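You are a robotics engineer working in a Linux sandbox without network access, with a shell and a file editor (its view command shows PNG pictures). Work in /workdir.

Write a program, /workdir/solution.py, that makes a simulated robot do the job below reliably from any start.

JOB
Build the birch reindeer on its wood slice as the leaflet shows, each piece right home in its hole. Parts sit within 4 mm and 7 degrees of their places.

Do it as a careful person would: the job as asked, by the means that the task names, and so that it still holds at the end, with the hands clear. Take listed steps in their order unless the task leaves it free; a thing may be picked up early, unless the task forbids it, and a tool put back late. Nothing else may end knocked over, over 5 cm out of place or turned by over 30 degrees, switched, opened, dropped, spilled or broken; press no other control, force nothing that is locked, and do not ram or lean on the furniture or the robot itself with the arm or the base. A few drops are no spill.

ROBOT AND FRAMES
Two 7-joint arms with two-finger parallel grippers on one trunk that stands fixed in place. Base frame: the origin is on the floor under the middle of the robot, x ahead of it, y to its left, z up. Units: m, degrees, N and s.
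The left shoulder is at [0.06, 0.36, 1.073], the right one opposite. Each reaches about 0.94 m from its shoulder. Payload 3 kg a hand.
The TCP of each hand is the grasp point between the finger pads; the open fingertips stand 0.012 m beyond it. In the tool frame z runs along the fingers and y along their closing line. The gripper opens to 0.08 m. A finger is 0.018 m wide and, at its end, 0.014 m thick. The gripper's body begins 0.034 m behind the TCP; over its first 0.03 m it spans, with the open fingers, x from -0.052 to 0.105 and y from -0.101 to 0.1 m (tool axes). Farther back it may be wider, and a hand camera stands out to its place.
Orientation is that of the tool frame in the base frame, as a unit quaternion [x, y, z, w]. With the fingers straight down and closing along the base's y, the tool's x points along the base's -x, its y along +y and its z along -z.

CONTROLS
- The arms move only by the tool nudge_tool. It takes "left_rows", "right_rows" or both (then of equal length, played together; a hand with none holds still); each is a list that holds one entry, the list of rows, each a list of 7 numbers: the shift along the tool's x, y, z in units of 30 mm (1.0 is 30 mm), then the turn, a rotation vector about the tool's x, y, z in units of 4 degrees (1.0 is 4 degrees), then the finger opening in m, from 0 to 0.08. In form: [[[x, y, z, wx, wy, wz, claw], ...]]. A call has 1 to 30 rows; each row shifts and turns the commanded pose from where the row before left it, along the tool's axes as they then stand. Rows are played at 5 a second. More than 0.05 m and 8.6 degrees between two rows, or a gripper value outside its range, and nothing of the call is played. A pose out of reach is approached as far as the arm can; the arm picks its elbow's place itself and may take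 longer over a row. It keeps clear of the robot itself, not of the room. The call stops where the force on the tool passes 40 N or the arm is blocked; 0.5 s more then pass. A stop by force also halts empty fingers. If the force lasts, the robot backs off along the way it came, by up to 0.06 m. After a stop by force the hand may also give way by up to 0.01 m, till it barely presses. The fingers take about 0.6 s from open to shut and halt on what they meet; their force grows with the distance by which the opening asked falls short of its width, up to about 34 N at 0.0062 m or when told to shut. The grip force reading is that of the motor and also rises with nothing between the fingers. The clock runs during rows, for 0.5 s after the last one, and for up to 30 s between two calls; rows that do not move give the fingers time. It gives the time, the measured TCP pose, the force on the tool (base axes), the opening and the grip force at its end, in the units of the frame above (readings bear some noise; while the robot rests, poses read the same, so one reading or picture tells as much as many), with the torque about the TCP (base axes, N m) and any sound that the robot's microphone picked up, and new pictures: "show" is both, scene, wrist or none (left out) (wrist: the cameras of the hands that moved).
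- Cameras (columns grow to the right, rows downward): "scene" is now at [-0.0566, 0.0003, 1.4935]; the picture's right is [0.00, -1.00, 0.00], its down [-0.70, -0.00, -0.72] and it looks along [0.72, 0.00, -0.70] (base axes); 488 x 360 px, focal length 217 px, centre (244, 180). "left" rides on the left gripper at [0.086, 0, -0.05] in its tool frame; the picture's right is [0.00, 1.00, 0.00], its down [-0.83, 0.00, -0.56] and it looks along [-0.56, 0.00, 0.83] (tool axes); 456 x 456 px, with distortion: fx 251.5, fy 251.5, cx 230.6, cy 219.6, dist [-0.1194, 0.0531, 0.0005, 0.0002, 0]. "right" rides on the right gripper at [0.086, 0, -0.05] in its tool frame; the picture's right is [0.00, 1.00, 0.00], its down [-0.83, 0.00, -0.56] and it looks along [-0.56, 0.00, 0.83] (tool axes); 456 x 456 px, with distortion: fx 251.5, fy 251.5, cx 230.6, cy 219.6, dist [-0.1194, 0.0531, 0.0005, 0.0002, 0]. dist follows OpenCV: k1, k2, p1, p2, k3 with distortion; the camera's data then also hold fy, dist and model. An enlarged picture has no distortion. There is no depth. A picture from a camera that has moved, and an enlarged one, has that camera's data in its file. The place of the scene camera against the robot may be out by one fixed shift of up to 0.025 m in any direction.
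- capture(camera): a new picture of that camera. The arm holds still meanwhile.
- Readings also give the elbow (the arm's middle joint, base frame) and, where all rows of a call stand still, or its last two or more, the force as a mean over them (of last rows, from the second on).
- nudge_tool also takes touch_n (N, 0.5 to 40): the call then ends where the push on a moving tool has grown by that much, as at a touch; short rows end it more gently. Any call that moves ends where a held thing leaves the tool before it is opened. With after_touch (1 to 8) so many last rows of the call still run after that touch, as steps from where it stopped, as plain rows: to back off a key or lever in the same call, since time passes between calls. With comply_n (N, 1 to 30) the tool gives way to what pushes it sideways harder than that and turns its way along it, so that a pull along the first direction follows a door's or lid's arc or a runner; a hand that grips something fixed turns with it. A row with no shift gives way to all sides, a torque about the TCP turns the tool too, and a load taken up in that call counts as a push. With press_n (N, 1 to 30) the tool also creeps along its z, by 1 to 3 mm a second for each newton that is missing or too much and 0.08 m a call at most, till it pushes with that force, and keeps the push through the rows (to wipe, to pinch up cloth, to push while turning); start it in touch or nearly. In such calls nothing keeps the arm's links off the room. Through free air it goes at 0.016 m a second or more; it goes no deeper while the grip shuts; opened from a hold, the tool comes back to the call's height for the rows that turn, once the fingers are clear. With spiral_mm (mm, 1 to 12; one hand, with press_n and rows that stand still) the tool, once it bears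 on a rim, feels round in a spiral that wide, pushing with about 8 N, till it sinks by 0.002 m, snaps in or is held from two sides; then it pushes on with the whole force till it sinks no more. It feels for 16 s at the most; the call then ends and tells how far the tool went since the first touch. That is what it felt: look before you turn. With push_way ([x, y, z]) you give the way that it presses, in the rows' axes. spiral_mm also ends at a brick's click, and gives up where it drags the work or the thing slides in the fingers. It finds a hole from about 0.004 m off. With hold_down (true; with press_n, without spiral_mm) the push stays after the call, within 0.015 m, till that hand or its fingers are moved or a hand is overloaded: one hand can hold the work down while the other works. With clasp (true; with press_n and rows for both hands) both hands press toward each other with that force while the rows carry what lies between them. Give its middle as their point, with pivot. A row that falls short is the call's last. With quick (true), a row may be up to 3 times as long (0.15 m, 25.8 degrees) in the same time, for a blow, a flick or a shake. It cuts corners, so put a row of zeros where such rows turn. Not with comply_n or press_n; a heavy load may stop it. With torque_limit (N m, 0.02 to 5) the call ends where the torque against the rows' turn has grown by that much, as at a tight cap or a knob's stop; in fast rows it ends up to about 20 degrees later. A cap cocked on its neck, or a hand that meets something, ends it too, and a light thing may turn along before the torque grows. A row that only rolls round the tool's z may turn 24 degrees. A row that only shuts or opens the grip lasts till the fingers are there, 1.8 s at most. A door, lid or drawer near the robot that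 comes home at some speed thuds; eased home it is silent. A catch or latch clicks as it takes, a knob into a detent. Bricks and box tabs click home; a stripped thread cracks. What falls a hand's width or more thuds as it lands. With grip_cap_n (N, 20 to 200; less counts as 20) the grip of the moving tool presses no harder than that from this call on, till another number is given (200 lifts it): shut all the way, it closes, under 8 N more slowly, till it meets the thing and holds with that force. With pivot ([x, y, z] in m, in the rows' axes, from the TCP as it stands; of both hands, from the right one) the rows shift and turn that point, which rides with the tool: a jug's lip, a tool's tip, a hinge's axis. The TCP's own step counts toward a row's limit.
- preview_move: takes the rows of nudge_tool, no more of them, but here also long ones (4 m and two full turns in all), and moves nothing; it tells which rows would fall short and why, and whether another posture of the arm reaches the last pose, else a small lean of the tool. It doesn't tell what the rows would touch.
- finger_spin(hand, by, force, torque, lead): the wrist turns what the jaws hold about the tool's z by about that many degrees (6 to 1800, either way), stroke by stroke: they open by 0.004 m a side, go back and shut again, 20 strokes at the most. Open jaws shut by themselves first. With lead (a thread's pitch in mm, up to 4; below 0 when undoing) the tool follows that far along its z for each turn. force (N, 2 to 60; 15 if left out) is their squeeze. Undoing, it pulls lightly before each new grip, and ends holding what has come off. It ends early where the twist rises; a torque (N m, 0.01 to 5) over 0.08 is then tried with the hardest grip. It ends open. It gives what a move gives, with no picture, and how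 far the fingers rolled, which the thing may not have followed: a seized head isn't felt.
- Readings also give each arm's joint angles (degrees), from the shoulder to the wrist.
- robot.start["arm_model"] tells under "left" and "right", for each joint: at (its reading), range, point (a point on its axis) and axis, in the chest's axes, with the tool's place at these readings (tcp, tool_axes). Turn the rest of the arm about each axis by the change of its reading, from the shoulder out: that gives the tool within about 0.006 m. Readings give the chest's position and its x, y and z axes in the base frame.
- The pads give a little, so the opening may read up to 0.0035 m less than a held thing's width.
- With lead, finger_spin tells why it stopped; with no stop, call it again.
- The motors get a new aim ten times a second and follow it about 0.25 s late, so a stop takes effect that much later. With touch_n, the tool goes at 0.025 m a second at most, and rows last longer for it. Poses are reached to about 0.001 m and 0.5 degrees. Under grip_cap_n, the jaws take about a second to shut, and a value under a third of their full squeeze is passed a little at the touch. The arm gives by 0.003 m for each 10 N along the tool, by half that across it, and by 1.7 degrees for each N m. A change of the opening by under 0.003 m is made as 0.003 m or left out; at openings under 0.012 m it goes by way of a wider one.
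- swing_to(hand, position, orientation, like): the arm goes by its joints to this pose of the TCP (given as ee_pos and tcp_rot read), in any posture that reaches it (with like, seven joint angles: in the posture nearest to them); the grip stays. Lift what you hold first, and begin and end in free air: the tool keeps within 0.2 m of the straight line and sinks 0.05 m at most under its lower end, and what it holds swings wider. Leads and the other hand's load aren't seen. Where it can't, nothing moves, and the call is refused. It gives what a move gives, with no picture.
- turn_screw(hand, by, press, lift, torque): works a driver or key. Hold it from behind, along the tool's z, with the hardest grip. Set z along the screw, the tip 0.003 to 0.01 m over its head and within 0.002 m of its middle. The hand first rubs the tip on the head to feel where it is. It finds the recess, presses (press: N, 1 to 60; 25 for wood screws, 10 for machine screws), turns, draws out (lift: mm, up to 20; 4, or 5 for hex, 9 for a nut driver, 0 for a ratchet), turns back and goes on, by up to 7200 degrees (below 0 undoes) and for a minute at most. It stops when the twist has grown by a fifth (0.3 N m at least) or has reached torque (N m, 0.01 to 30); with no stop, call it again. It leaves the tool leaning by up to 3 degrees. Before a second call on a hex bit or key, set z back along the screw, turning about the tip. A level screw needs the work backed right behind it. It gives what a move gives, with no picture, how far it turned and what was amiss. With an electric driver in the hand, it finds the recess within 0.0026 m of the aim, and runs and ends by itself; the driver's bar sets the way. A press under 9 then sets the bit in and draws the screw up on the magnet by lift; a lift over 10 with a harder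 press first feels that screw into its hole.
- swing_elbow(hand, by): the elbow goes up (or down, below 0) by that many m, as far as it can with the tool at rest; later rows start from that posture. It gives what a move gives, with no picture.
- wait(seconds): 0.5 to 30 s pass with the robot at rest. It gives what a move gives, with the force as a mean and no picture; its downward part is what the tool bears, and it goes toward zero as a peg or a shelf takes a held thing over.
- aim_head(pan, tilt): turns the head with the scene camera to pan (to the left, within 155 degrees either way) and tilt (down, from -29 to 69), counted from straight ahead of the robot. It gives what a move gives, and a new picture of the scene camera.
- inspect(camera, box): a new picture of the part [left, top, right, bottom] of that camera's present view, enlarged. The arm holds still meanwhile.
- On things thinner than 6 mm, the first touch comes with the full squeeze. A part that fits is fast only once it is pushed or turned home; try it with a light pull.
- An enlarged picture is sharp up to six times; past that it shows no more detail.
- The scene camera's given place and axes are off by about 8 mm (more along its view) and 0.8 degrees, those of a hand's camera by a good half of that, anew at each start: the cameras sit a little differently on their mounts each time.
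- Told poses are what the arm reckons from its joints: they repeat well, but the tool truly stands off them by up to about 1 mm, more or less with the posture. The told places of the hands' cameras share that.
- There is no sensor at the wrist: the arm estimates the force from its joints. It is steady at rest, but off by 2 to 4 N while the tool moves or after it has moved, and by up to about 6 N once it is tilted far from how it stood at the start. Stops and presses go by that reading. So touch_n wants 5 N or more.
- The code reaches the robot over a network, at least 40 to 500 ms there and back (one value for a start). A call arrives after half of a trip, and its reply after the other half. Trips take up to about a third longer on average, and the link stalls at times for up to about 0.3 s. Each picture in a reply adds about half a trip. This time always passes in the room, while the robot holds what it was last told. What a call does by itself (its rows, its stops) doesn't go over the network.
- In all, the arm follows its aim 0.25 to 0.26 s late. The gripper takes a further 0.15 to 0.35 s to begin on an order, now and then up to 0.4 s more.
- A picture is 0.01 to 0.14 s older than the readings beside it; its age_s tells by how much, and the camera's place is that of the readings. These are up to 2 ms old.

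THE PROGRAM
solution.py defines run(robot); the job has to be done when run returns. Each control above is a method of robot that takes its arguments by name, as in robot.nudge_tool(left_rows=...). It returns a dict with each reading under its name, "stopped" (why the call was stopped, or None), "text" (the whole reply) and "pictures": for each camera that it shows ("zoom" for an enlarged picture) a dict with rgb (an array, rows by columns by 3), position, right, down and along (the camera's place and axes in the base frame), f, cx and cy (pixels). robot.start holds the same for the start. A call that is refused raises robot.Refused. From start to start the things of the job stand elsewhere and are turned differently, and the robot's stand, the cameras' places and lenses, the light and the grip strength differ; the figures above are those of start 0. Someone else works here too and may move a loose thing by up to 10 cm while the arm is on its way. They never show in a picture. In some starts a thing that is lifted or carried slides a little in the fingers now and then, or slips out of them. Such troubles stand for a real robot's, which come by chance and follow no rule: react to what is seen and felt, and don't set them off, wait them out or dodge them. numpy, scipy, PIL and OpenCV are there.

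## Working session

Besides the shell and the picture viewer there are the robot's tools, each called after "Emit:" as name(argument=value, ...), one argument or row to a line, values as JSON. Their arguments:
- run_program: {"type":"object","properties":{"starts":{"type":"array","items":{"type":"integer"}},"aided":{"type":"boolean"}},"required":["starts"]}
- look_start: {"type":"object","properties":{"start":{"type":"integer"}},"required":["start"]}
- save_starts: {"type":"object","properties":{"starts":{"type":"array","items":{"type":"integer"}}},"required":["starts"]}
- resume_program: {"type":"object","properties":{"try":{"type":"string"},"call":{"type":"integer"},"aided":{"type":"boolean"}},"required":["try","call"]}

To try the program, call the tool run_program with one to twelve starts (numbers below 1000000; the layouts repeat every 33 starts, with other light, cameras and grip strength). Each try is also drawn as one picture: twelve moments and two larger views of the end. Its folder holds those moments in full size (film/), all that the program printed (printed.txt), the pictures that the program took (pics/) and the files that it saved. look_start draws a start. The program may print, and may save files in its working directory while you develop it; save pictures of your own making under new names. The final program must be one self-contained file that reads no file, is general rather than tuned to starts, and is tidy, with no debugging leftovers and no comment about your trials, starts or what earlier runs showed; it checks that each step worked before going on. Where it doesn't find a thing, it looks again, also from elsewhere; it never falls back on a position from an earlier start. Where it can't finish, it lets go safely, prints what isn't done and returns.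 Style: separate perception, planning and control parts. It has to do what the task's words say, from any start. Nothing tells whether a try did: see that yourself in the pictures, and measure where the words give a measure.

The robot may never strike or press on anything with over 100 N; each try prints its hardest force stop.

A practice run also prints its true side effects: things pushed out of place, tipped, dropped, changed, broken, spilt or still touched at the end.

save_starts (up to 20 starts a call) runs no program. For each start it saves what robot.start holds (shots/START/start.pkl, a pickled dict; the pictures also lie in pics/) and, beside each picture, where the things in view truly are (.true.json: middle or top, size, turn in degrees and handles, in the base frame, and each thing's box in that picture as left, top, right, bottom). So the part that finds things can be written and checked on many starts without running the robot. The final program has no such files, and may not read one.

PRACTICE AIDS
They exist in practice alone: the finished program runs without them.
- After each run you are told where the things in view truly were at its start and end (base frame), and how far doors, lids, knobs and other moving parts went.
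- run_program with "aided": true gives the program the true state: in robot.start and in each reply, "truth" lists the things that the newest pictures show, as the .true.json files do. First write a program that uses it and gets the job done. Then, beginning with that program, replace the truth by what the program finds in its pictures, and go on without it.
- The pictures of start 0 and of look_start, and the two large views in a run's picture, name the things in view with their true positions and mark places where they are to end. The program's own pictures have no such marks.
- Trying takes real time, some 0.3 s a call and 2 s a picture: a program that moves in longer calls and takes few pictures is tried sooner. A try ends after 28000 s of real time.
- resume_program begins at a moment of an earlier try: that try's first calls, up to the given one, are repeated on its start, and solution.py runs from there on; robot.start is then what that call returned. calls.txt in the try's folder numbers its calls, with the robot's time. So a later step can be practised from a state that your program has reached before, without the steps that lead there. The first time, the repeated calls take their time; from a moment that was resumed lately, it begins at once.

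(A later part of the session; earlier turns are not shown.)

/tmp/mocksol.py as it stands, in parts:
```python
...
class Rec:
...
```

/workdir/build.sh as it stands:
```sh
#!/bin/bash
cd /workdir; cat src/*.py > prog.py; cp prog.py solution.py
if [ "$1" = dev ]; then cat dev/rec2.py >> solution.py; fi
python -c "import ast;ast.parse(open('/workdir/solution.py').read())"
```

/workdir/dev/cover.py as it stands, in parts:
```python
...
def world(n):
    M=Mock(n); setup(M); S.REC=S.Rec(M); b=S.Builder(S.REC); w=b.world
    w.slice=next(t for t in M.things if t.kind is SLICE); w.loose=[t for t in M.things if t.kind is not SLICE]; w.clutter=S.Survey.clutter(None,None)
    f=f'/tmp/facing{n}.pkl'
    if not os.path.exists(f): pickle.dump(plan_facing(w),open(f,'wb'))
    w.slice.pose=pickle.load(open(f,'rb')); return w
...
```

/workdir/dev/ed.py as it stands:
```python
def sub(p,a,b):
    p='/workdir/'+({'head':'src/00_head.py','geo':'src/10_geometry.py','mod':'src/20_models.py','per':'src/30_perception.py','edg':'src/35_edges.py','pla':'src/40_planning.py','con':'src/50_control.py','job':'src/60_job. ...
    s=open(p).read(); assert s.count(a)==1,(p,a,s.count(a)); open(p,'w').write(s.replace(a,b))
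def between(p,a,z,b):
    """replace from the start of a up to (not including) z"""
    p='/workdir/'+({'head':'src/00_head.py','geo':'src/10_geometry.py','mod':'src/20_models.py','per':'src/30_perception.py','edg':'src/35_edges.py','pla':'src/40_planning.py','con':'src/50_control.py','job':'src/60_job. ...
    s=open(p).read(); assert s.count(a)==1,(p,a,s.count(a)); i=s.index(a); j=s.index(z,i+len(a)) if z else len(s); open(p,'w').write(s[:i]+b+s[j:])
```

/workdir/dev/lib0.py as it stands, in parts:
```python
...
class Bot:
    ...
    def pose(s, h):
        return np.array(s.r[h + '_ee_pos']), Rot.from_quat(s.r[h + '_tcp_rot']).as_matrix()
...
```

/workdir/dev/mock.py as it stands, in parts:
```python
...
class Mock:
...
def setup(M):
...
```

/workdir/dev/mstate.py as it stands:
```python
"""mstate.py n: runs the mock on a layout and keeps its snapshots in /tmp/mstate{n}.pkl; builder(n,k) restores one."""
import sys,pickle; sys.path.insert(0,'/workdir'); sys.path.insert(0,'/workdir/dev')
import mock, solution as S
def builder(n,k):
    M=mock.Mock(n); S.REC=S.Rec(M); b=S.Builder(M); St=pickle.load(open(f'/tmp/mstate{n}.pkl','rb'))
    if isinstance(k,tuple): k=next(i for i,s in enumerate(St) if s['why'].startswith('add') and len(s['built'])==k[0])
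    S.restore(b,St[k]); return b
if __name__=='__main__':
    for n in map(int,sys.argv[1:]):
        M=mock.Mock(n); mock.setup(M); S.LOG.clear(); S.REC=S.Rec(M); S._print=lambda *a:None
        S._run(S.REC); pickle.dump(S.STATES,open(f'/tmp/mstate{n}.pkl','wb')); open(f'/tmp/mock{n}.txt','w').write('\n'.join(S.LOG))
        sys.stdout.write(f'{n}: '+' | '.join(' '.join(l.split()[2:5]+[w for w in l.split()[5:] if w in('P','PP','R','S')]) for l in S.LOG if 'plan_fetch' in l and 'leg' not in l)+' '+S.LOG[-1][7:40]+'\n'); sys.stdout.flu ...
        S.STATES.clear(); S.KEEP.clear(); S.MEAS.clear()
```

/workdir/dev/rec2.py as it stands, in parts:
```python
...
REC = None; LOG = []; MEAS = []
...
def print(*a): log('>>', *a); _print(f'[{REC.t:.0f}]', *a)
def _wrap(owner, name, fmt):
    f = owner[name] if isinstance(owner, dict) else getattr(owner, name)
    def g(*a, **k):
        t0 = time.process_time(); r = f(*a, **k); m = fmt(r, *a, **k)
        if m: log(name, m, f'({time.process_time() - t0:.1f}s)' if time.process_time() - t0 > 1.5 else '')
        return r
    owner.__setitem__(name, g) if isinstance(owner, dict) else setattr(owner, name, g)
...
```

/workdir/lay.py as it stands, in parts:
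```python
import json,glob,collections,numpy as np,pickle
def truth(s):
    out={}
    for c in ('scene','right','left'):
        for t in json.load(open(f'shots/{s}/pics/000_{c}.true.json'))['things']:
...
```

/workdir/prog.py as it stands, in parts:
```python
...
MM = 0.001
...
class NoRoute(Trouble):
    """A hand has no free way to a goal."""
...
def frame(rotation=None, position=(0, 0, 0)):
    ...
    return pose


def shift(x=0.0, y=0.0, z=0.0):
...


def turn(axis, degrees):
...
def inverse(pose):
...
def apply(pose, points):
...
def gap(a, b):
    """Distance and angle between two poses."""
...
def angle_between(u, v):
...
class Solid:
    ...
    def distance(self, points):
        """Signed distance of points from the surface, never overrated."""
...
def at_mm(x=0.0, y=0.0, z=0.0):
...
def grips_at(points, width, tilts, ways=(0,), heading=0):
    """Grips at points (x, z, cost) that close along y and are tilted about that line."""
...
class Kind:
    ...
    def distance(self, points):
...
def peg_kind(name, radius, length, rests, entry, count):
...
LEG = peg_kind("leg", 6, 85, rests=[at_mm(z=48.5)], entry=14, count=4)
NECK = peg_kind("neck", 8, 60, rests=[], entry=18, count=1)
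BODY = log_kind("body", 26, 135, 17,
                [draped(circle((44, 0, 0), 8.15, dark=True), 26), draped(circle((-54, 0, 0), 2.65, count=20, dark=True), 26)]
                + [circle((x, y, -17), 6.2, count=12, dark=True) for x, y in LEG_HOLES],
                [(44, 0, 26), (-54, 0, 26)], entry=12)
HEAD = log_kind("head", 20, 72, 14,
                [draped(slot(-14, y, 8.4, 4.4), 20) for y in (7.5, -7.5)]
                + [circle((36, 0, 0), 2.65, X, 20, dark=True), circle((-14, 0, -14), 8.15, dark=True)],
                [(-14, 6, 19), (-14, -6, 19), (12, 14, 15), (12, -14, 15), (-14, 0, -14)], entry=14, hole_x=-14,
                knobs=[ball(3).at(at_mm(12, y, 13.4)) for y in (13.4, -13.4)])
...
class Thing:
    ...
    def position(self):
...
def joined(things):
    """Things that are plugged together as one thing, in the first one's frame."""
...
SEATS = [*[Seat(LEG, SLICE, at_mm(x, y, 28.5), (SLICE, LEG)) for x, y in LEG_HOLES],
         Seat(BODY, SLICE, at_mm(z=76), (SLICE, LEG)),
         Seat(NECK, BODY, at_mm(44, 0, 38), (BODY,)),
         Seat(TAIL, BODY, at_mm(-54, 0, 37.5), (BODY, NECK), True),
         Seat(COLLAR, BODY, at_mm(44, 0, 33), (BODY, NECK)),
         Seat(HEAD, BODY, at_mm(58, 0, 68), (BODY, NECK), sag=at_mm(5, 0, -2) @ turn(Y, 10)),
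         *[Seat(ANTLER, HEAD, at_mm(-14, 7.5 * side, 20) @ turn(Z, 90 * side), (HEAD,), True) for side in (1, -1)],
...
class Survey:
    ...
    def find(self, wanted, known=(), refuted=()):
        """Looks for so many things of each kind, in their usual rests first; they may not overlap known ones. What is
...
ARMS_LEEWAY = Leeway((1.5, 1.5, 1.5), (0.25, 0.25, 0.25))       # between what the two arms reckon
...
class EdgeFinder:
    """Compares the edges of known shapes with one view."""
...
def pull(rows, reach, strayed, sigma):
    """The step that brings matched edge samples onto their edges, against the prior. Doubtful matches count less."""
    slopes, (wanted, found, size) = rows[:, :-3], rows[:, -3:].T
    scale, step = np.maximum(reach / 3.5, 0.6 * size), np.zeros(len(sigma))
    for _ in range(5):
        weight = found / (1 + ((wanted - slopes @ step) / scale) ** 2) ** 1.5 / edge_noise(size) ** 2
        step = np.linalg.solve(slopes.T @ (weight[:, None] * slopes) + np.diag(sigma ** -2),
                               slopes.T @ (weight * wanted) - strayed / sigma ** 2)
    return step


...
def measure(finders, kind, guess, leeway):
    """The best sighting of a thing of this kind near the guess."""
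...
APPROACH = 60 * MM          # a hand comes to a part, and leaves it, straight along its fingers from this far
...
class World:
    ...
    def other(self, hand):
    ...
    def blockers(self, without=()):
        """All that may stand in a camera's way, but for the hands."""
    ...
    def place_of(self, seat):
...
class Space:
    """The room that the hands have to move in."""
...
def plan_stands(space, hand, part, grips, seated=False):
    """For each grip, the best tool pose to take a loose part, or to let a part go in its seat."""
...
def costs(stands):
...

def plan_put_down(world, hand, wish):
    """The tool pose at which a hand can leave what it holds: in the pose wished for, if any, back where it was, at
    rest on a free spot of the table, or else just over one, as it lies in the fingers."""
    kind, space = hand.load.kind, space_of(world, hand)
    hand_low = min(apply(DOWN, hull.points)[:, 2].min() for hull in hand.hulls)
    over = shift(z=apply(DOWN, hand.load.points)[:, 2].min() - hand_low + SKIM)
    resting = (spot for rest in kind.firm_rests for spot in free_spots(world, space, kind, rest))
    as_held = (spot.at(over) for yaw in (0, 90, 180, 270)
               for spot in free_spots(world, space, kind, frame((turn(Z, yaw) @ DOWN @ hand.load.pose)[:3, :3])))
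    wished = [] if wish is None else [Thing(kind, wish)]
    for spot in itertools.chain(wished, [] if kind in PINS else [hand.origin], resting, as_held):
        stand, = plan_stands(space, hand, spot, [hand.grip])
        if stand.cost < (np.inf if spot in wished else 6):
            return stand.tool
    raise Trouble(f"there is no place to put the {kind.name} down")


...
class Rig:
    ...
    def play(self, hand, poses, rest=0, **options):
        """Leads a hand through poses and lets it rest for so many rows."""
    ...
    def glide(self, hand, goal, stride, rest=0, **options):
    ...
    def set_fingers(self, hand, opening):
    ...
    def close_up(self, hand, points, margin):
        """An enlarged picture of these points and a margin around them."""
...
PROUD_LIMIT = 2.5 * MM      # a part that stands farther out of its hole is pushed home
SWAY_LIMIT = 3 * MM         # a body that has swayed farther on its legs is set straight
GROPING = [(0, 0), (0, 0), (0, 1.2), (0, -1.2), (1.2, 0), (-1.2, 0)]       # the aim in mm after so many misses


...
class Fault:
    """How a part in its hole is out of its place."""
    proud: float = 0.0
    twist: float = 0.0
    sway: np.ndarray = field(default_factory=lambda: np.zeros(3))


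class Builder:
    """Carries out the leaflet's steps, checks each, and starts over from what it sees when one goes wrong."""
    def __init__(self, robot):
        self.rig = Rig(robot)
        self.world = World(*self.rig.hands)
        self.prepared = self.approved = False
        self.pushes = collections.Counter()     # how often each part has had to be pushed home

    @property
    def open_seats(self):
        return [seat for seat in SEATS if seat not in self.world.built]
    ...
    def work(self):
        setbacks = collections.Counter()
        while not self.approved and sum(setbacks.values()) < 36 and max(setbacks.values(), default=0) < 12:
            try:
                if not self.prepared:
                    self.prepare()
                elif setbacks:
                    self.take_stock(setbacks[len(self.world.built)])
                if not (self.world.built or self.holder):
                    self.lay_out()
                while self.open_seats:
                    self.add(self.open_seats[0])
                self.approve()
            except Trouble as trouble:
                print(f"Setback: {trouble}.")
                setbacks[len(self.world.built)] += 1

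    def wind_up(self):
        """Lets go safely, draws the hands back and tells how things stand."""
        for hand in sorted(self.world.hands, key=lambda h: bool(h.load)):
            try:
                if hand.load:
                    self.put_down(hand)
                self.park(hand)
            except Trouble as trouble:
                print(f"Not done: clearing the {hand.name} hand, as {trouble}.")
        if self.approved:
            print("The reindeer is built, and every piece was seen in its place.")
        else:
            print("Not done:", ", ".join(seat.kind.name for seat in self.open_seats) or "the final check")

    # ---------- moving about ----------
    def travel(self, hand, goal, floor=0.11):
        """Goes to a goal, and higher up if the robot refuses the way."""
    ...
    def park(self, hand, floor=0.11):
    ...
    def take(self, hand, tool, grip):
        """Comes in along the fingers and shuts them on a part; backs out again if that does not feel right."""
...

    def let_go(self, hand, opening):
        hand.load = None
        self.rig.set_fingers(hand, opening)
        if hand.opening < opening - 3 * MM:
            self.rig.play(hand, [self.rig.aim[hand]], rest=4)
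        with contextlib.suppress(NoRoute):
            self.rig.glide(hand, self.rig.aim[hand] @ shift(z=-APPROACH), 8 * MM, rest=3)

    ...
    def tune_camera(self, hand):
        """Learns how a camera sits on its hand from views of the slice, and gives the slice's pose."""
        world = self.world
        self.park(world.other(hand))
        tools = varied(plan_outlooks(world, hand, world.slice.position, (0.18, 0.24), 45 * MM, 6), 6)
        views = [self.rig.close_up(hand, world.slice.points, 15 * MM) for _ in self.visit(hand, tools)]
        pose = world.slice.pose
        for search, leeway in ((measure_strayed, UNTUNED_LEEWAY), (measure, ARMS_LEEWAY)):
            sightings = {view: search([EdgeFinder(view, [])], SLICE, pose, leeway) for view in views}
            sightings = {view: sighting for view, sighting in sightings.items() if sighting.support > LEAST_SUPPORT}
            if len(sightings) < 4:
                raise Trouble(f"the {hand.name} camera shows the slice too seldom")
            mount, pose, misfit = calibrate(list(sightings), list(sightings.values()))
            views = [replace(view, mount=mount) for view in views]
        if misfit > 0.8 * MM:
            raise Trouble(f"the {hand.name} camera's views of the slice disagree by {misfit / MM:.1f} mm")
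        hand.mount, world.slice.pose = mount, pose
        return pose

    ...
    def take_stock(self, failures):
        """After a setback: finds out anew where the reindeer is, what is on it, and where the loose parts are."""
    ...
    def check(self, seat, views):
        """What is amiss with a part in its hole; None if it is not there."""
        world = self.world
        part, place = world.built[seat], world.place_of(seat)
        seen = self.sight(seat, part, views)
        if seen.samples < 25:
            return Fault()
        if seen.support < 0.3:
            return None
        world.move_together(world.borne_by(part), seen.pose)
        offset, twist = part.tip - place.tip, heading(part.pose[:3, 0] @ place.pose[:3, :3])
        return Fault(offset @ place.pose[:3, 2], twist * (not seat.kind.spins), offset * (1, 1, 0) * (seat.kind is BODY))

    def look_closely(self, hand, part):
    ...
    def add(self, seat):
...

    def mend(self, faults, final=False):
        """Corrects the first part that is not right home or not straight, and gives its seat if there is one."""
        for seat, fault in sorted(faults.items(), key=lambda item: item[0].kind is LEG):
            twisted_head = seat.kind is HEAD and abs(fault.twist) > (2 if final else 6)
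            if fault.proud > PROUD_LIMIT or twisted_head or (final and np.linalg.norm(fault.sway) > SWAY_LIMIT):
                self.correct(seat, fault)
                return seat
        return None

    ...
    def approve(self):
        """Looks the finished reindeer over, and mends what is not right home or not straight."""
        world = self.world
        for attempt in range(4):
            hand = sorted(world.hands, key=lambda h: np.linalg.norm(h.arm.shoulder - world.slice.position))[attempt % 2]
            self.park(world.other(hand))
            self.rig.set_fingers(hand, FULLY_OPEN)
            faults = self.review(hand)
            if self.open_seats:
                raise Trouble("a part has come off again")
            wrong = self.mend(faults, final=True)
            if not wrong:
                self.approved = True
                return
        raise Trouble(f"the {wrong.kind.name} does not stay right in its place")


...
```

```bash
cd /workdir && export OMP_NUM_THREADS=1 && cat > /tmp/e2.py <<'EOF'
import sys; sys.path.insert(0,'/workdir/dev')
from ed import *
sub('mod','''NECK = peg_kind("neck", 8, 60, rests=[], entry=18, count=1)
''','''NECK = peg_kind("neck", 8, 60, rests=[], entry=18, count=1)
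FACET = 30      # the neck has twelve sides, and so have its holes in body and head: the angle from one to the next
''')
sub('mod','sag=at_mm(5, 0, -2) @ turn(Y, 10))','sag=at_mm(3, 0, -1) @ turn(Y, 6))')
sub('pla','''def plan_put_down(world, hand, wish):
''','''def plan_tightening(world, seat):
    """A hand, a grip on the neck in its seat, and a tool pose for that which closes towards two corners of the hole and
    has room to turn by a third of a facet either way."""
    neck = world.built[seat]
    space, part, options = Space(world, [neck]), Thing(NECK, frame(world.place_of(seat).pose[:3, :3], neck.position)), []
    for hand, grip in itertools.product(world.hands, grips_at([(0, 19, 0)], 16, (0, 15, 30, 45))):
        turned = [replace(grip, pose=turn(Z, spin) @ grip.pose, rough=True) for spin in np.arange(FACET / 6, 360, FACET / 3)]
        stands = plan_stands(space, hand, part, turned)
        options += [(costs(stands[k - 1:k + 2]).max() + grip.cost, hand, grip, stands[k].tool)
                    for k in range(1, len(stands), 3)]
    cost, *best = min(options, key=lambda option: option[0])
    if not np.isfinite(cost):
        raise NoRoute("no hand has room to turn the neck")
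    return best


def plan_put_down(world, hand, wish):
''')
sub('job','''SWAY_LIMIT = 3 * MM         # a body that has swayed farther on its legs is set straight
''','''SWAY_LIMIT = 3 * MM         # a body that has swayed farther on its legs is set straight
DROOP_LIMIT = 7             # how far the head may hang
''')
sub('job','''    twist: float = 0.0
    sway:''','''    twist: float = 0.0
    tilt: float = 0.0
    sway:''')
sub('job','''        self.pushes = collections.Counter()     # how often each part has had to be pushed home
''','''        self.pushes = collections.Counter()     # how often each part has had to be pushed home
        self.tightened = None                   # the neck, once it has been turned tight
        self.droop = 0.0                        # of the head, as last seen
''')
sub('job','''                while self.open_seats:
                    self.add(self.open_seats[0])
''','''                while self.open_seats:
                    self.see_to_neck()
                    self.add(self.open_seats[0])
''')
sub('job','''        if self.approved:
            print("The reindeer is built, and every piece was seen in its place.")
        else:
            print("Not done:", ", ".join(seat.kind.name for seat in self.open_seats) or "the final check")
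''','''        if not self.approved:
            print("Not done:", ", ".join(seat.kind.name for seat in self.open_seats) or "the final check")
        elif round(self.droop) > DROOP_LIMIT:
            print(f"Not done: every piece is in its hole, but the head is seen to droop by {self.droop:.0f} degrees.")
        else:
            print("The reindeer is built, and every piece was seen in its place.")
''')
sub('job','''        return Fault(offset @ place.pose[:3, 2], twist * (not seat.kind.spins), offset * (1, 1, 0) * (seat.kind is BODY))
''','''        return Fault(proud=offset @ place.pose[:3, 2], twist=twist * (not seat.kind.spins),
                     tilt=angle_between(part.pose[:3, 2], place.pose[:3, 2]), sway=offset * (1, 1, 0) * (seat.kind is BODY))
''')
sub('job','''    def let_go(self, hand, opening):
''','''    def take_built(self, hand, part, grip, tool):
        """Takes hold of a part in its hole, and gives how far this hand finds it off its known pose."""
        self.park(self.world.other(hand))
        self.rig.set_fingers(hand, grip.opening)
        self.travel(hand, tool @ shift(z=-APPROACH))
        finder = EdgeFinder(self.rig.close_up(hand, part.points, 10 * MM), self.world.blockers([part]))
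        error = measure([finder], part.kind, part.pose, ARMS_LEEWAY).pose @ inverse(part.pose)
        self.take(hand, error @ tool, grip)
        return error

    def regrip(self, hand, tool, grip):
        """Opens the fingers, turns to a tool pose and shuts them again. Gives the width that they find."""
        self.rig.set_fingers(hand, grip.opening)
        self.rig.glide(hand, tool, 1 * MM)
        self.rig.set_fingers(hand, 0.0)
        self.rig.play(hand, [tool], rest=2)
        return hand.opening

    def let_go(self, hand, opening):
''')
sub('job','''        self.park(world.other(hand))
        self.rig.set_fingers(hand, grip.opening)
        self.travel(hand, tool @ shift(z=-APPROACH))
        finder = EdgeFinder(self.rig.close_up(hand, handle.points, 10 * MM), world.blockers([handle]))
        error = measure([finder], handle.kind, handle.pose, ARMS_LEEWAY).pose @ inverse(handle.pose)
        self.take(hand, error @ tool, grip)
        axis =''','''        error = self.take_built(hand, handle, grip, tool)
        axis =''')
sub('job','''    def mend(self, faults, final=False):
''','''    def see_to_neck(self):
        """Tightens a neck that has newly been put in, as long as nothing is in the way."""
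        seats = {seat.kind: seat for seat in self.world.built}
        if NECK in seats and self.world.built[seats[NECK]] is not self.tightened and HEAD not in seats and not self.holder:
            try:
                print("The neck is turned tight." if self.tighten(seats[NECK]) else "The neck's flats could not be felt.")
            except NoRoute as reason:
                print(f"The neck is left as it is, as {reason}.")
            self.tightened = self.world.built[seats[NECK]]

    def tighten(self, seat):
        """Turns the neck till its corners face the walls of its hole, which halves its play and with it the head's droop.
        The fingers feel where its flats are, as it is narrowest there. Tells whether they were felt to be right."""
        hand, grip, tool = plan_tightening(self.world, seat)
        self.take_built(hand, self.world.built[seat], grip, tool)
        goal, angles = self.rig.aim[hand], np.array([1, -1, 0]) * FACET / 3

        def turned(angle):
            return frame((turn(Z, angle) @ goal)[:3, :3], goal[:3, 3])

        try:
            for _ in range(4):
                widths = np.array([self.regrip(hand, turned(angle), grip) for angle in angles])
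                flats = np.angle(-widths @ np.exp(2j * np.pi * angles / FACET)) * FACET / (2 * np.pi)
                if abs(flats) < 2.5 and np.ptp(widths) > 0.25 * MM:
                    return True
                self.regrip(hand, turned(np.clip(flats, angles.min(), angles.max())), grip)
                self.rig.glide(hand, goal, 1 * MM, rest=2)
            return False
        finally:
            self.let_go(hand, grip.opening)

    def mend(self, faults, final=False):
''')
sub('job','''                self.approved = True
                return
''','''                self.approved, self.droop = True, max(fault.tilt for seat, fault in faults.items() if seat.kind is HEAD)
                return
''')
EOF
python /tmp/e2.py && cat >> dev/rec2.py <<'EOF'
_wrap(Builder, 'regrip', lambda r, b, hand, tool, grip: f'{r * 1e3:.1f} lag {((hand.tool - tool)[:3, 3] * 1e3).round(1)} {gap(tool, hand.tool)[1]:.2f} F {REC.calls[-1][2][hand.name + "_ft_force"]}')
_wrap(G, 'plan_tightening', lambda r, *a: f'{r[0].name} lean {angle_between(r[2][:3, 2], -Z):.0f}')
_wrap(Builder, 'check', lambda r, b, seat, v: seat.kind is HEAD and r and f'head tilt {r.tilt:.1f}')
EOF
./build.sh dev && awk 'length>130' prog.py | wc -l && python dev/mstate.py 16 | cut -c1-200 && grep -n "tighten\|regrip\|neck" /tmp/mock16.txt | sed -n 1,24p | cut -c1-130; grep -n "^.*-- S" runs/047_start226/log.txt | sed -n 12,18p; grep -n "^.*-- S" runs/047_start230/log.txt | sed -n 12,16p
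```

```text
0
16: body left 0.3 | neck left 0.2 | tail left 0.2 | collar left 0.4 | head left 2.2 | antler left 0.9 | antler left 10.1 P | nose left 2.0 >> The reindeer is built, and eve
101: 517.1 -- S14 call 377 add neck
102: 517.1 plan_fetch neck left 0.2 tilt 15 grip [0. 0. 9.]  
105: 542.0 -- S15 call 395 put_in neck
115: 568.4 check neck proud 0.0 twist 0.0 sway [-0.  0.] 
116: 568.4 >> The neck is in.
117: 568.4 plan_tightening left lean 15 
121: 589.4 regrip 14.5 lag [-0.  0.  0.] 0.00 F [0.0, 0.0, 0.0] 
123: 594.4 regrip 14.5 lag [-0.  0.  0.] 0.00 F [0.0, 0.0, 0.0] 
125: 598.8 regrip 14.5 lag [-0.  0.  0.] 0.00 F [0.0, 0.0, 0.0] 
127: 603.2 regrip 14.5 lag [-0.  0.  0.] 0.00 F [0.0, 0.0, 0.0] 
130: 609.3 regrip 14.5 lag [-0.  0.  0.] 0.00 F [0.0, 0.0, 0.0] 
132: 614.3 regrip 14.5 lag [-0.  0.  0.] 0.00 F [0.0, 0.0, 0.0] 
134: 618.7 regrip 14.5 lag [-0.  0.  0.] 0.00 F [0.0, 0.0, 0.0] 
136: 623.1 regrip 14.5 lag [-0.  0.  0.] 0.00 F [0.0, 0.0, 0.0] 
139: 629.2 regrip 14.5 lag [-0.  0.  0.] 0.00 F [0.0, 0.0, 0.0] 
141: 634.2 regrip 14.5 lag [-0.  0.  0.] 0.00 F [0.0, 0.0, 0.0] 
143: 638.6 regrip 14.5 lag [-0. -0.  0.] 0.00 F [0.0, 0.0, 0.0] 
145: 643.0 regrip 14.5 lag [-0. -0.  0.] 0.00 F [0.0, 0.0, 0.0] 
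148: 649.1 regrip 14.5 lag [-0. -0.  0.] 0.00 F [0.0, 0.0, 0.0] 
150: 654.1 regrip 14.5 lag [-0. -0.  0.] 0.00 F [0.0, 0.0, 0.0] 
152: 658.5 regrip 14.5 lag [-0. -0.  0.] 0.00 F [0.0, 0.0, 0.0] 
154: 662.9 regrip 14.5 lag [-0. -0.  0.] 0.00 F [0.0, 0.0, 0.0] 
156: 668.4 >> The neck's flats could not be felt.
143: 458.0 -- S11 call 297 add neck
148: 486.9 -- S12 call 316 put_in neck
164: 514.5 -- S13 call 338 add tail
170: 544.6 -- S14 call 356 put_in tail
194: 582.6 -- S15 call 391 add collar
199: 601.0 -- S16 call 403 take_stock
221: 668.1 -- S17 call 448 add collar
184: 525.0 -- S11 call 282 add neck
189: 558.9 -- S12 call 301 put_in neck
205: 591.5 -- S13 call 322 add tail
211: 629.2 -- S14 call 340 put_in tail
234: 669.8 -- S15 call 370 add collar
```

```bash
cd /workdir && export OMP_NUM_THREADS=1 && cat > /tmp/xneck.py <<'EOF'

def _run(robot):
    b = Builder(robot); w = b.world; seat = SEATS[5]
    def truth(tag, hand):
        b.rig.close_up(hand, joined(w.reindeer).points, 20 * MM)
        d = {t['name']: t for t in REC.truth}; n, bd, sl = d['thick birch neck'], d['reindeer body'], d.get('small birch slice')
        print(tag, 'rel', (n['yaw'] - bd['yaw'] + 15) % 30 - 15, 'neck', n['centre'], n['tilt'], 'body', bd['centre'], bd['yaw'], 'slice', sl and (sl['centre'][:2], sl['yaw']))
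    for angle in (0, 5, -8, 11, -3, -13, 7):
        hand, grip, tool = plan_tightening(w, seat)
        if angle:
            b.take_built(hand, w.built[seat], grip, tool); a = b.rig.aim[hand]
            b.rig.glide(hand, frame((turn(Z, angle) @ a)[:3, :3], a[:3, 3]), 1 * MM, rest=2); b.let_go(hand, grip.opening)
        truth('before', hand); k = len(LOG)
        ok = b.tighten(seat)
        truth(f'{ok} ' + ' '.join(l.split()[2] for l in LOG[k:] if ' regrip ' in l), hand)
    b.tightened = w.built[seat]
    for s in SEATS[6:9]:
        for _ in range(3):
            try: b.add(s); break
            except Trouble as e: print(e); b.take_stock(1)
    print([(t['name'], t['tilt'], t['centre'], t['yaw']) for t in REC.truth if t['name'] in ('reindeer head', 'thick birch neck', 'white pompom tail', 'reindeer body')], [l for l in LOG if 'head tilt' in l])
    b.wind_up()
EOF
python dev/state.py 047_start226 13 /tmp/xneck.py
```

```text
resume at call 338 add tail
```

Emit:
resume_program(
  try="047_start226",
  call=338,
  aided=true,
)

```text
start 226: the program ran to its end; ended at 1331 s after 611 calls; force stops 0; side effects: none; picture: runs/053_start226/film.png
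truly, at the start (base frame, m): small birch slice middle [0.782, 0.066, 0.752], turned 88.0 degrees; thin birch leg middle [0.795, 0.348, 0.788], turned -92.0 degrees; thin birch leg middle [0.855, 0.346, 0.788], turned -92.0 degrees; thin birch leg middle [0.793, 0.293, 0.788], turned -92.0 degrees; thin birch leg middle [0.853, 0.291, 0.788], turned -92.0 degrees; reindeer body middle [0.66, -0.257, 0.761], turned -86.0 degrees; thick birch neck middle [0.748, 0.207, 0.77], turned -179.0 degrees; red collar ring middle [0.685, 0.225, 0.747], turned 43.0 degrees; reindeer head middle [0.645, 0.01, 0.757], turned -51.0 degrees; brown antler middle [0.875, -0.308, 0.781], turned 1.0 degrees; brown antler middle [0.874, -0.263, 0.781], turned 1.0 degrees; red nose middle [0.676, -0.131, 0.758], turned 22.0 degrees; white pompom tail middle [0.795, -0.275, 0.76], turned -116.0 degrees; tall red candle middle [0.67, 0.84, 0.801], turned -90.0 degrees; silver ball pick middle [0.695, 0.762, 0.773], turned -90.0 degrees; brass candle cup middle [0.647, 0.625, 0.756], turned -90.0 degrees
truly, at the end (base frame, m): small birch slice middle [0.782, 0.066, 0.752], turned 87.0 degrees; thin birch leg middle [0.769, 0.024, 0.792], turned -171.0 degrees; thin birch leg middle [0.791, 0.023, 0.792], turned -168.0 degrees; thin birch leg middle [0.773, 0.109, 0.792], turned -93.0 degrees; thin birch leg middle [0.795, 0.108, 0.792], turned -123.0 degrees; reindeer body middle [0.782, 0.066, 0.844], turned -93.0 degrees; thick birch neck middle [0.784, 0.111, 0.878], turned 177.0 degrees; red collar ring middle [0.784, 0.11, 0.873], turned 123.0 degrees; reindeer head middle [0.785, 0.127, 0.91], turned -93.0 degrees; brown antler middle [0.875, -0.308, 0.781], turned 1.0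 degrees; red nose middle [0.676, -0.131, 0.758], turned 22.0 degrees; boxwood pick middle [0.668, 0.41, 0.773], turned -90.0 degrees; brass candle cup middle [0.647, 0.485, 0.756], turned -90.0 degrees; brass candle cup middle [0.647, 0.555, 0.756], turned -90.0 degrees; brass candle cup middle [0.647, 0.625, 0.756], turned -90.0 degrees; boxwood pick middle [0.746, 0.41, 0.773], turned -90.0 degrees
[0] before rel -14.0 neck [0.784, 0.111, 0.878] 0 body [0.782, 0.066, 0.844] -93.0 slice ([0.782, 0.066], 87.0)
[597] True 15.7 15.7 15.9 15.7 15.6 15.9 15.8 15.4 15.9 15.9 15.4 rel 0.0 neck [0.784, 0.111, 0.878] 0 body [0.782, 0.067, 0.844] -93.0 slice ([0.782, 0.066], 87.0)
[612] before rel 4.0 neck [0.784, 0.11, 0.878] 0 body [0.782, 0.067, 0.844] -92.0 slice ([0.782, 0.066], 87.0)
[639] True 15.8 15.9 15.6 rel 2.0 neck [0.785, 0.11, 0.878] 0 body [0.782, 0.066, 0.844] -93.0 slice ([0.782, 0.066], 87.0)
[654] before rel -6.0 neck [0.785, 0.11, 0.878] 0 body [0.782, 0.066, 0.844] -93.0 slice ([0.782, 0.066], 87.0)
[702] True 15.9 15.7 15.8 15.4 15.9 15.9 15.4 rel -1.0 neck [0.784, 0.11, 0.878] 0 body [0.782, 0.067, 0.844] -92.0 slice ([0.782, 0.066], 87.0)
[717] before rel 10.0 neck [0.784, 0.11, 0.878] 0 body [0.782, 0.066, 0.844] -92.0 slice ([0.782, 0.066], 87.0)
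[765] True 15.4 15.9 15.9 15.5 15.9 15.9 15.4 rel 0.0 neck [0.785, 0.11, 0.878] 0 body [0.782, 0.066, 0.844] -93.0 slice ([0.782, 0.066], 87.0)
[780] before rel -3.0 neck [0.784, 0.11, 0.878] 0 body [0.782, 0.066, 0.844] -93.0 slice ([0.782, 0.066], 87.0)
[807] True 15.9 15.8 15.5 rel -1.0 neck [0.784, 0.11, 0.878] 0 body [0.782, 0.066, 0.844] -93.0 slice ([0.782, 0.066], 87.0)
[822] before rel -13.0 neck [0.784, 0.11, 0.878] 0 body [0.782, 0.066, 0.844] -93.0 slice ([0.782, 0.066], 87.0)
[870] True 15.8 15.7 15.9 15.6 15.9 15.8 15.6 rel -2.0 neck [0.784, 0.11, 0.878] 0 body [0.782, 0.066, 0.844] -93.0 slice ([0.782, 0.066], 87.0)
[885] before rel 5.0 neck [0.784, 0.11, 0.878] 0 body [0.782, 0.066, 0.844] -93.0 slice ([0.782, 0.066], 87.0)
[932] True 15.8 15.9 15.7 15.5 15.9 15.9 15.5 rel -1.0 neck [0.784, 0.11, 0.878] 0 body [0.782, 0.066, 0.844] -92.0 slice ([0.782, 0.066], 87.0)
[950] the tail is not where it was
[1115] The tail is in.
[1138] the collar is no longer in the left hand
[1266] The collar is in.
[1318] The head is in.
[1318] [('reindeer body', 0, [0.782, 0.066, 0.844], -93.0), ('thick birch neck', 2, [0.784, 0.111, 0.878], 177.0), ('reindeer head', 5, [0.785, 0.127, 0.91], -93.0), ('white pompom tail', 0, [0.78, 0.012, 0.868], -4.0)] ['1318.5 check head tilt 5.1 ']
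[1331] Not done: antler, antler, nose
real 605s cpu 61s calls 612 pics 80
```

```bash
cd /workdir && export OMP_NUM_THREADS=1 && python - <<'EOF'
import sys; sys.path.insert(0,'/workdir/dev')
from ed import *
sub('job','''            for _ in range(4):
                widths''','''            for _ in range(5):
                widths''')
EOF
./build.sh dev && (python dev/mstate.py $(seq 0 2 32) > /tmp/m_a.txt 2>&1 &  python dev/mstate.py $(seq 1 2 31) > /tmp/m_b.txt 2>&1; wait); for n in $(seq 0 32); do echo "$n $(grep -h 'plan_tightening' /tmp/mock$n.txt | awk '{print $3,$5}' | tr '\n' ' ') setbacks $(grep -c Setback /tmp/mock$n.txt) left-as-is $(grep -c 'left as it is' /tmp/mock$n.txt) $(tail -1 /tmp/mock$n.txt | cut -c10-32)"; done > /tmp/m_sum.txt; cat /tmp/m_sum.txt
```

```text
Still running in the background as job /tmp/bash_jobs.1000/6edc914b7be6 (pid 19167).
```

```bash
cd /workdir && cat /tmp/m_sum.txt; grep -h "Traceback\|Error" /tmp/m_a.txt /tmp/m_b.txt | head -3
```

```text
0 right 15  setbacks 0 left-as-is 0  The reindeer is built,
1 right 0  setbacks 1 left-as-is 0  The reindeer is built,
2 left 0  setbacks 0 left-as-is 0  The reindeer is built,
3 left 0  setbacks 0 left-as-is 0  The reindeer is built,
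4 left 0  setbacks 0 left-as-is 0  The reindeer is built,
5 left 0  setbacks 1 left-as-is 0  The reindeer is built,
6 left 0  setbacks 0 left-as-is 0  The reindeer is built,
7 left 15  setbacks 0 left-as-is 0  The reindeer is built,
8 right 0  setbacks 1 left-as-is 0  The reindeer is built,
9 left 0  setbacks 0 left-as-is 0  The reindeer is built,
10 left 0  setbacks 0 left-as-is 0  The reindeer is built,
11 right 0  setbacks 0 left-as-is 0  The reindeer is built,
12 left 0  setbacks 0 left-as-is 0  The reindeer is built,
13 left 15  setbacks 0 left-as-is 0  The reindeer is built,
14 right 0  setbacks 1 left-as-is 0  The reindeer is built,
15 left 0  setbacks 1 left-as-is 0  The reindeer is built,
16 left 15  setbacks 0 left-as-is 0  The reindeer is built,
17 left 0  setbacks 0 left-as-is 0  The reindeer is built,
18 right 0  setbacks 1 left-as-is 0  The reindeer is built,
19 left 0  setbacks 0 left-as-is 0  The reindeer is built,
20 left 0  setbacks 0 left-as-is 0  The reindeer is built,
21 left 0  setbacks 0 left-as-is 0  The reindeer is built,
22 left 0  setbacks 0 left-as-is 0  The reindeer is built,
23 left 0  setbacks 0 left-as-is 0  The reindeer is built,
24 right 0  setbacks 0 left-as-is 0  The reindeer is built,
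25 right 0  setbacks 1 left-as-is 0  The reindeer is built,
26 right 0  setbacks 1 left-as-is 0  The reindeer is built,
27 right 15  setbacks 0 left-as-is 0  The reindeer is built,
28 left 0  setbacks 1 left-as-is 0  The reindeer is built,
29 left 0  setbacks 0 left-as-is 0  The reindeer is built,
30 right 0  setbacks 0 left-as-is 0  The reindeer is built,
31 right 0  setbacks 0 left-as-is 0  The reindeer is built,
32 left 0  setbacks 1 left-as-is 0  The reindeer is built,
```

```bash
cd /workdir && for n in 1 5 8 14 15 18 25 26 28 32; do echo "$n: $(grep -B3 Setback /tmp/mock$n.txt | cut -c1-110 | tr '\n' '|')"; done; sed -n 25,48p dev/mock.py | cut -c1-210
```

```text
1:  555.1 >> The neck is in.| 555.1 plan_tightening right lean 0 | 572.8 home_in miss [ 0. -0.  0.] 0.00 | 576.9 >> Setback: the fingers shut to 10.5 mm, not to 16 mm.|
5:  363.6 >> The leg is in.| 363.6 -- S7 call 263 add leg| 363.6 plan_fetch leg NONE | 363.6 >> Setback: no leg is to be seen.|
8:  577.1 >> The neck is in.| 577.1 plan_tightening right lean 0 | 597.7 home_in miss [ 0. -0.  0.] 0.00 | 601.8 >> Setback: the fingers shut to 10.5 mm, not to 16 mm.|
14:  652.3 >> The neck is in.| 652.3 plan_tightening right lean 0 | 670.9 home_in miss [ 0. -0.  0.] 0.00 | 675.0 >> Setback: the fingers shut to 10.5 mm, not to 16 mm.|
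15:  558.6 >> The neck is in.| 558.6 plan_tightening left lean 0 | 574.3 home_in miss [-0.  0.  0.] 0.00 | 578.4 >> Setback: the fingers shut to 10.5 mm, not to 16 mm.|
18:  576.6 >> The neck is in.| 576.6 plan_tightening right lean 0 | 595.2 home_in miss [-0.  0.  0.] 0.00 | 599.3 >> Setback: the fingers shut to 10.5 mm, not to 16 mm.|
25:  538.5 >> The neck is in.| 538.5 plan_tightening right lean 0 | 548.7 home_in miss [ 0. -0.  0.] 0.00 | 552.8 >> Setback: the fingers shut to 10.5 mm, not to 16 mm.|
26:  601.4 >> The neck is in.| 601.4 plan_tightening right lean 0 | 617.1 home_in miss [ 0. -0.  0.] 0.00 | 621.2 >> Setback: the fingers shut to 10.5 mm, not to 16 mm.|
28:  180.2 >> The leg is in.| 180.2 -- S3 call 135 add leg| 180.2 plan_fetch leg NONE | 180.2 >> Setback: no leg is to be seen.|
32:  587.6 >> The neck is in.| 587.6 plan_tightening left lean 0 | 603.3 home_in miss [-0.  0.  0.] 0.00 | 607.4 >> Setback: the fingers shut to 10.5 mm, not to 16 mm.|
        h='left' if 'left_rows' in kw else 'right'; T=s.tool(h); q=np.radians(s.state[h+'_joint angles']); s.state['text']=''
        for r in kw[h+'_rows'][0]:
            st=np.r_[np.array(r[:3])*0.03,np.radians(np.array(r[3:6])*4)]
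            if np.linalg.norm(st[:3])>0.05 or np.degrees(np.linalg.norm(st[3:]))>8.6: raise s.Refused('row too long')
            T=twisted(T,st); s.state['t']+=0.2
        (q2,),(c,)=s.arm[h].solve([T],q)
        if not np.isfinite(c): (q2,),(c,)=s.arm[h].solve([T])
        if not np.isfinite(c): S.log('   !! mock: no IK at end of call',T[:3,3])
        s.state['t']+=0.7; s.state[h+'_joint angles']=np.degrees(q2); s.state[h+'_ee_pos']=T[:3,3]; s.state[h+'_tcp_rot']=Rotation.from_matrix(T[:3,:3]).as_quat()
        w=r[6]
        if w>0: s.held.pop(h,None); s.state[h+'_width']=w
        elif h not in s.held:
            t=min([t for t in s.things if t.kind.grips],key=lambda t:t.kind.distance(apply(inverse(t.pose),T[:3,3][None]+0.006*T[:3,2]))[0])
            g=min(usable_grips(t.kind),key=lambda g:min(gap(t.pose@y@g.pose,T)[0]*1e3+gap(t.pose@y@g.pose,T)[1] for y in t.kind.symmetries))
            s.held[h]=(t,inverse(T)@t.pose); s.state[h+'_width']=g.width-0.0015
        if h in s.held: s.held[h][0].pose=T@s.held[h][1]
        return dict(s.state)
    def swing_to(s,hand,position,orientation,like):
        s.state.update({hand+'_ee_pos':position,hand+'_tcp_rot':orientation,hand+'_joint angles':like,'text':''}); s.state['t']+=2
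        if hand in s.held: s.held[hand][0].pose=s.tool(hand)@s.held[hand][1]
        return dict(s.state)
    def inspect(s,camera,box):
        p=s.start['pictures'][camera]; z=456/(box[2]-box[0])
        return {**s.state,'pictures':{'zoom':dict(rgb=np.zeros((456,456,3),'u1'),f=p['f']*z,cx=(p['cx']-box[0])*z,cy=(p['cy']-box[1])*z)}}
```

```bash
cd /workdir && export OMP_NUM_THREADS=1 && grep -A14 "Setback" /tmp/mock25.txt | cut -c1-120; sed -n 48,75p dev/mock.py | cut -c1-200; cat > /tmp/dbg.py <<'EOF'
import sys; sys.path.insert(0,'/workdir'); sys.path.insert(0,'/workdir/dev')
import mock, solution as S, numpy as np
M=mock.Mock(25); mock.setup(M); S.REC=S.Rec(M); S._print=lambda *a:None
f=S.Builder.take_built
def g(b,hand,part,grip,tool):
    print('planned tool',tool[:3,3].round(4),'neck',part.position.round(4))
    p=tool[:3,3]+0.006*tool[:3,2]
    print([(t.kind.name,t.position.round(3),round(float(t.kind.distance(S.apply(S.inverse(t.pose),p[None]))[0])*1e3,1)) for t in M.things if t.kind.grips and np.linalg.norm(t.position-p)<0.1])
    try: f(b,hand,part,grip,tool)
    finally: print('tool now',hand.tool[:3,3].round(4)); import os; sys.stdout.flush(); os._exit(0)
S.Builder.take_built=g
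S._run(S.REC)
EOF
python /tmp/dbg.py
```

```text
 552.8 >> Setback: the fingers shut to 10.5 mm, not to 16 mm.
 552.8 -- S14 call 408 take_stock
 607.0 plan_review [array([-0.25,  0.08,  0.21]), array([-0.17, -0.2 ,  0.21])] (1.8s)
 616.0 >> The tail is in its hole after all.
 616.0 >> The collar is in its hole after all.
 616.0 >> The head is in its hole after all.
 616.0 >> The antler is in its hole after all.
 616.0 check leg proud 0.0 twist 0.0 sway [0. 0.] 
 616.0 check leg proud 0.0 twist 0.0 sway [0. 0.] 
 616.0 check leg proud 0.0 twist 0.0 sway [0. 0.] 
 616.0 check leg proud 0.0 twist 0.0 sway [0. 0.] 
 616.0 check body proud 0.0 twist 0.0 sway [0. 0.] 
 616.0 check tail proud 0.0 twist 0.0 sway [0. 0.] 
 616.0 check collar proud 0.0 twist 0.0 sway [0. 0.] 
 616.0 check head proud 0.5 twist 0.0 sway [ 0. -0.] 
        return {**s.state,'pictures':{'zoom':dict(rgb=np.zeros((456,456,3),'u1'),f=p['f']*z,cx=(p['cx']-box[0])*z,cy=(p['cy']-box[1])*z)}}
def setup(M):
    def measure(finders,kind,guess,leeway):
        n=sum(len(f.visible_edge(kind,guess)) for f in finders)
        if n<25: S.log('   ?? few samples',kind.name,n)
        return Sighting(guess,0.9,n)
    S.measure=measure; S.fit=lambda f,k,p,g,l:measure(f,k,p,l)
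    S.Survey.__init__=lambda s,v,t,w:None
    S.fit_together=lambda own,errors,subjects:([t.pose for t,_,_ in subjects],errors)
    S.pin_pose=lambda f,k,g,*a:g
    S.Survey.find=lambda s,wanted,known=(),refuted=():[Thing(t.kind,t.pose.copy()) for t in M.things if wanted.get(t.kind) and not any(k.kind is t.kind and np.linalg.norm(k.position-t.position)<0.005 
    far=max(t.points[:,0].max() for t in M.things); x=max(0.865,far+0.015)
    S.Survey.clutter=lambda s,th:np.array([(x+0.52*max(0,z-0.02),y,0.74+z) for y in np.arange(-0.25,0.3,0.006) for z in np.arange(0.01,0.27,0.01)])
    S.calibrate=lambda v,s:(CAMERA_MOUNT,s[0].pose,0)
FAILS=[]
_travel=Builder.travel
def travel(b,hand,goal,floor=0.11):
    try: plan_route(b.world,hand,goal,floor)
    except NoRoute as e:
        S.snapshot(b,'fail'); FAILS.append((S.STATES[-1],hand.name,goal,floor,sys._getframe(1).f_code.co_name)); S.log('   ?? no route',hand.name,sys._getframe(1).f_code.co_name,len(FAILS)-1)
    _travel(b,hand,goal,floor)
Builder.travel=travel
def failed(n,k):
    M=Mock(n); S.REC=S.Rec(M); b=Builder(M); s,h,goal,floor,why=pickle.load(open(f'/tmp/mockfail{n}.pkl','rb'))[k]; S.restore(b,s); return b,getattr(b.world,h),goal,floor,why
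if __name__=='__main__':
    for n in map(int,sys.argv[1:]):
        M=Mock(n); setup(M); S.LOG.clear(); S.REC=S.Rec(M); t0=time.time(); S._print=lambda *a:None
        try: S._run(S.REC)
planned tool [ 0.77 -0.06  0.9 ] neck [ 0.77 -0.06  0.88]
[('leg', array([0.75, 0.02, 0.84]), 81.2), ('leg', array([ 0.78, -0.06,  0.84]), 10.0), ('leg', array([ 0.75, -0.06,  0.8 ]), 49.5), ('body', array([ 0.77, -0.02,  0.84]), 24.0), ('neck', array([ 0.77, -0.06,  0.95]), 30.0)]
tool now [ 0.77 -0.06  0.96]
```

```bash
cd /workdir && ./build.sh && cp solution.py /tmp/final_v4.py && awk 'length>130' solution.py | wc -l; python -m pyflakes solution.py 2>&1 | head -5; diff /tmp/final_v3.py solution.py | grep -c '^[<>]'
```

```text
0
python3.13: No module named pyflakes
94
```

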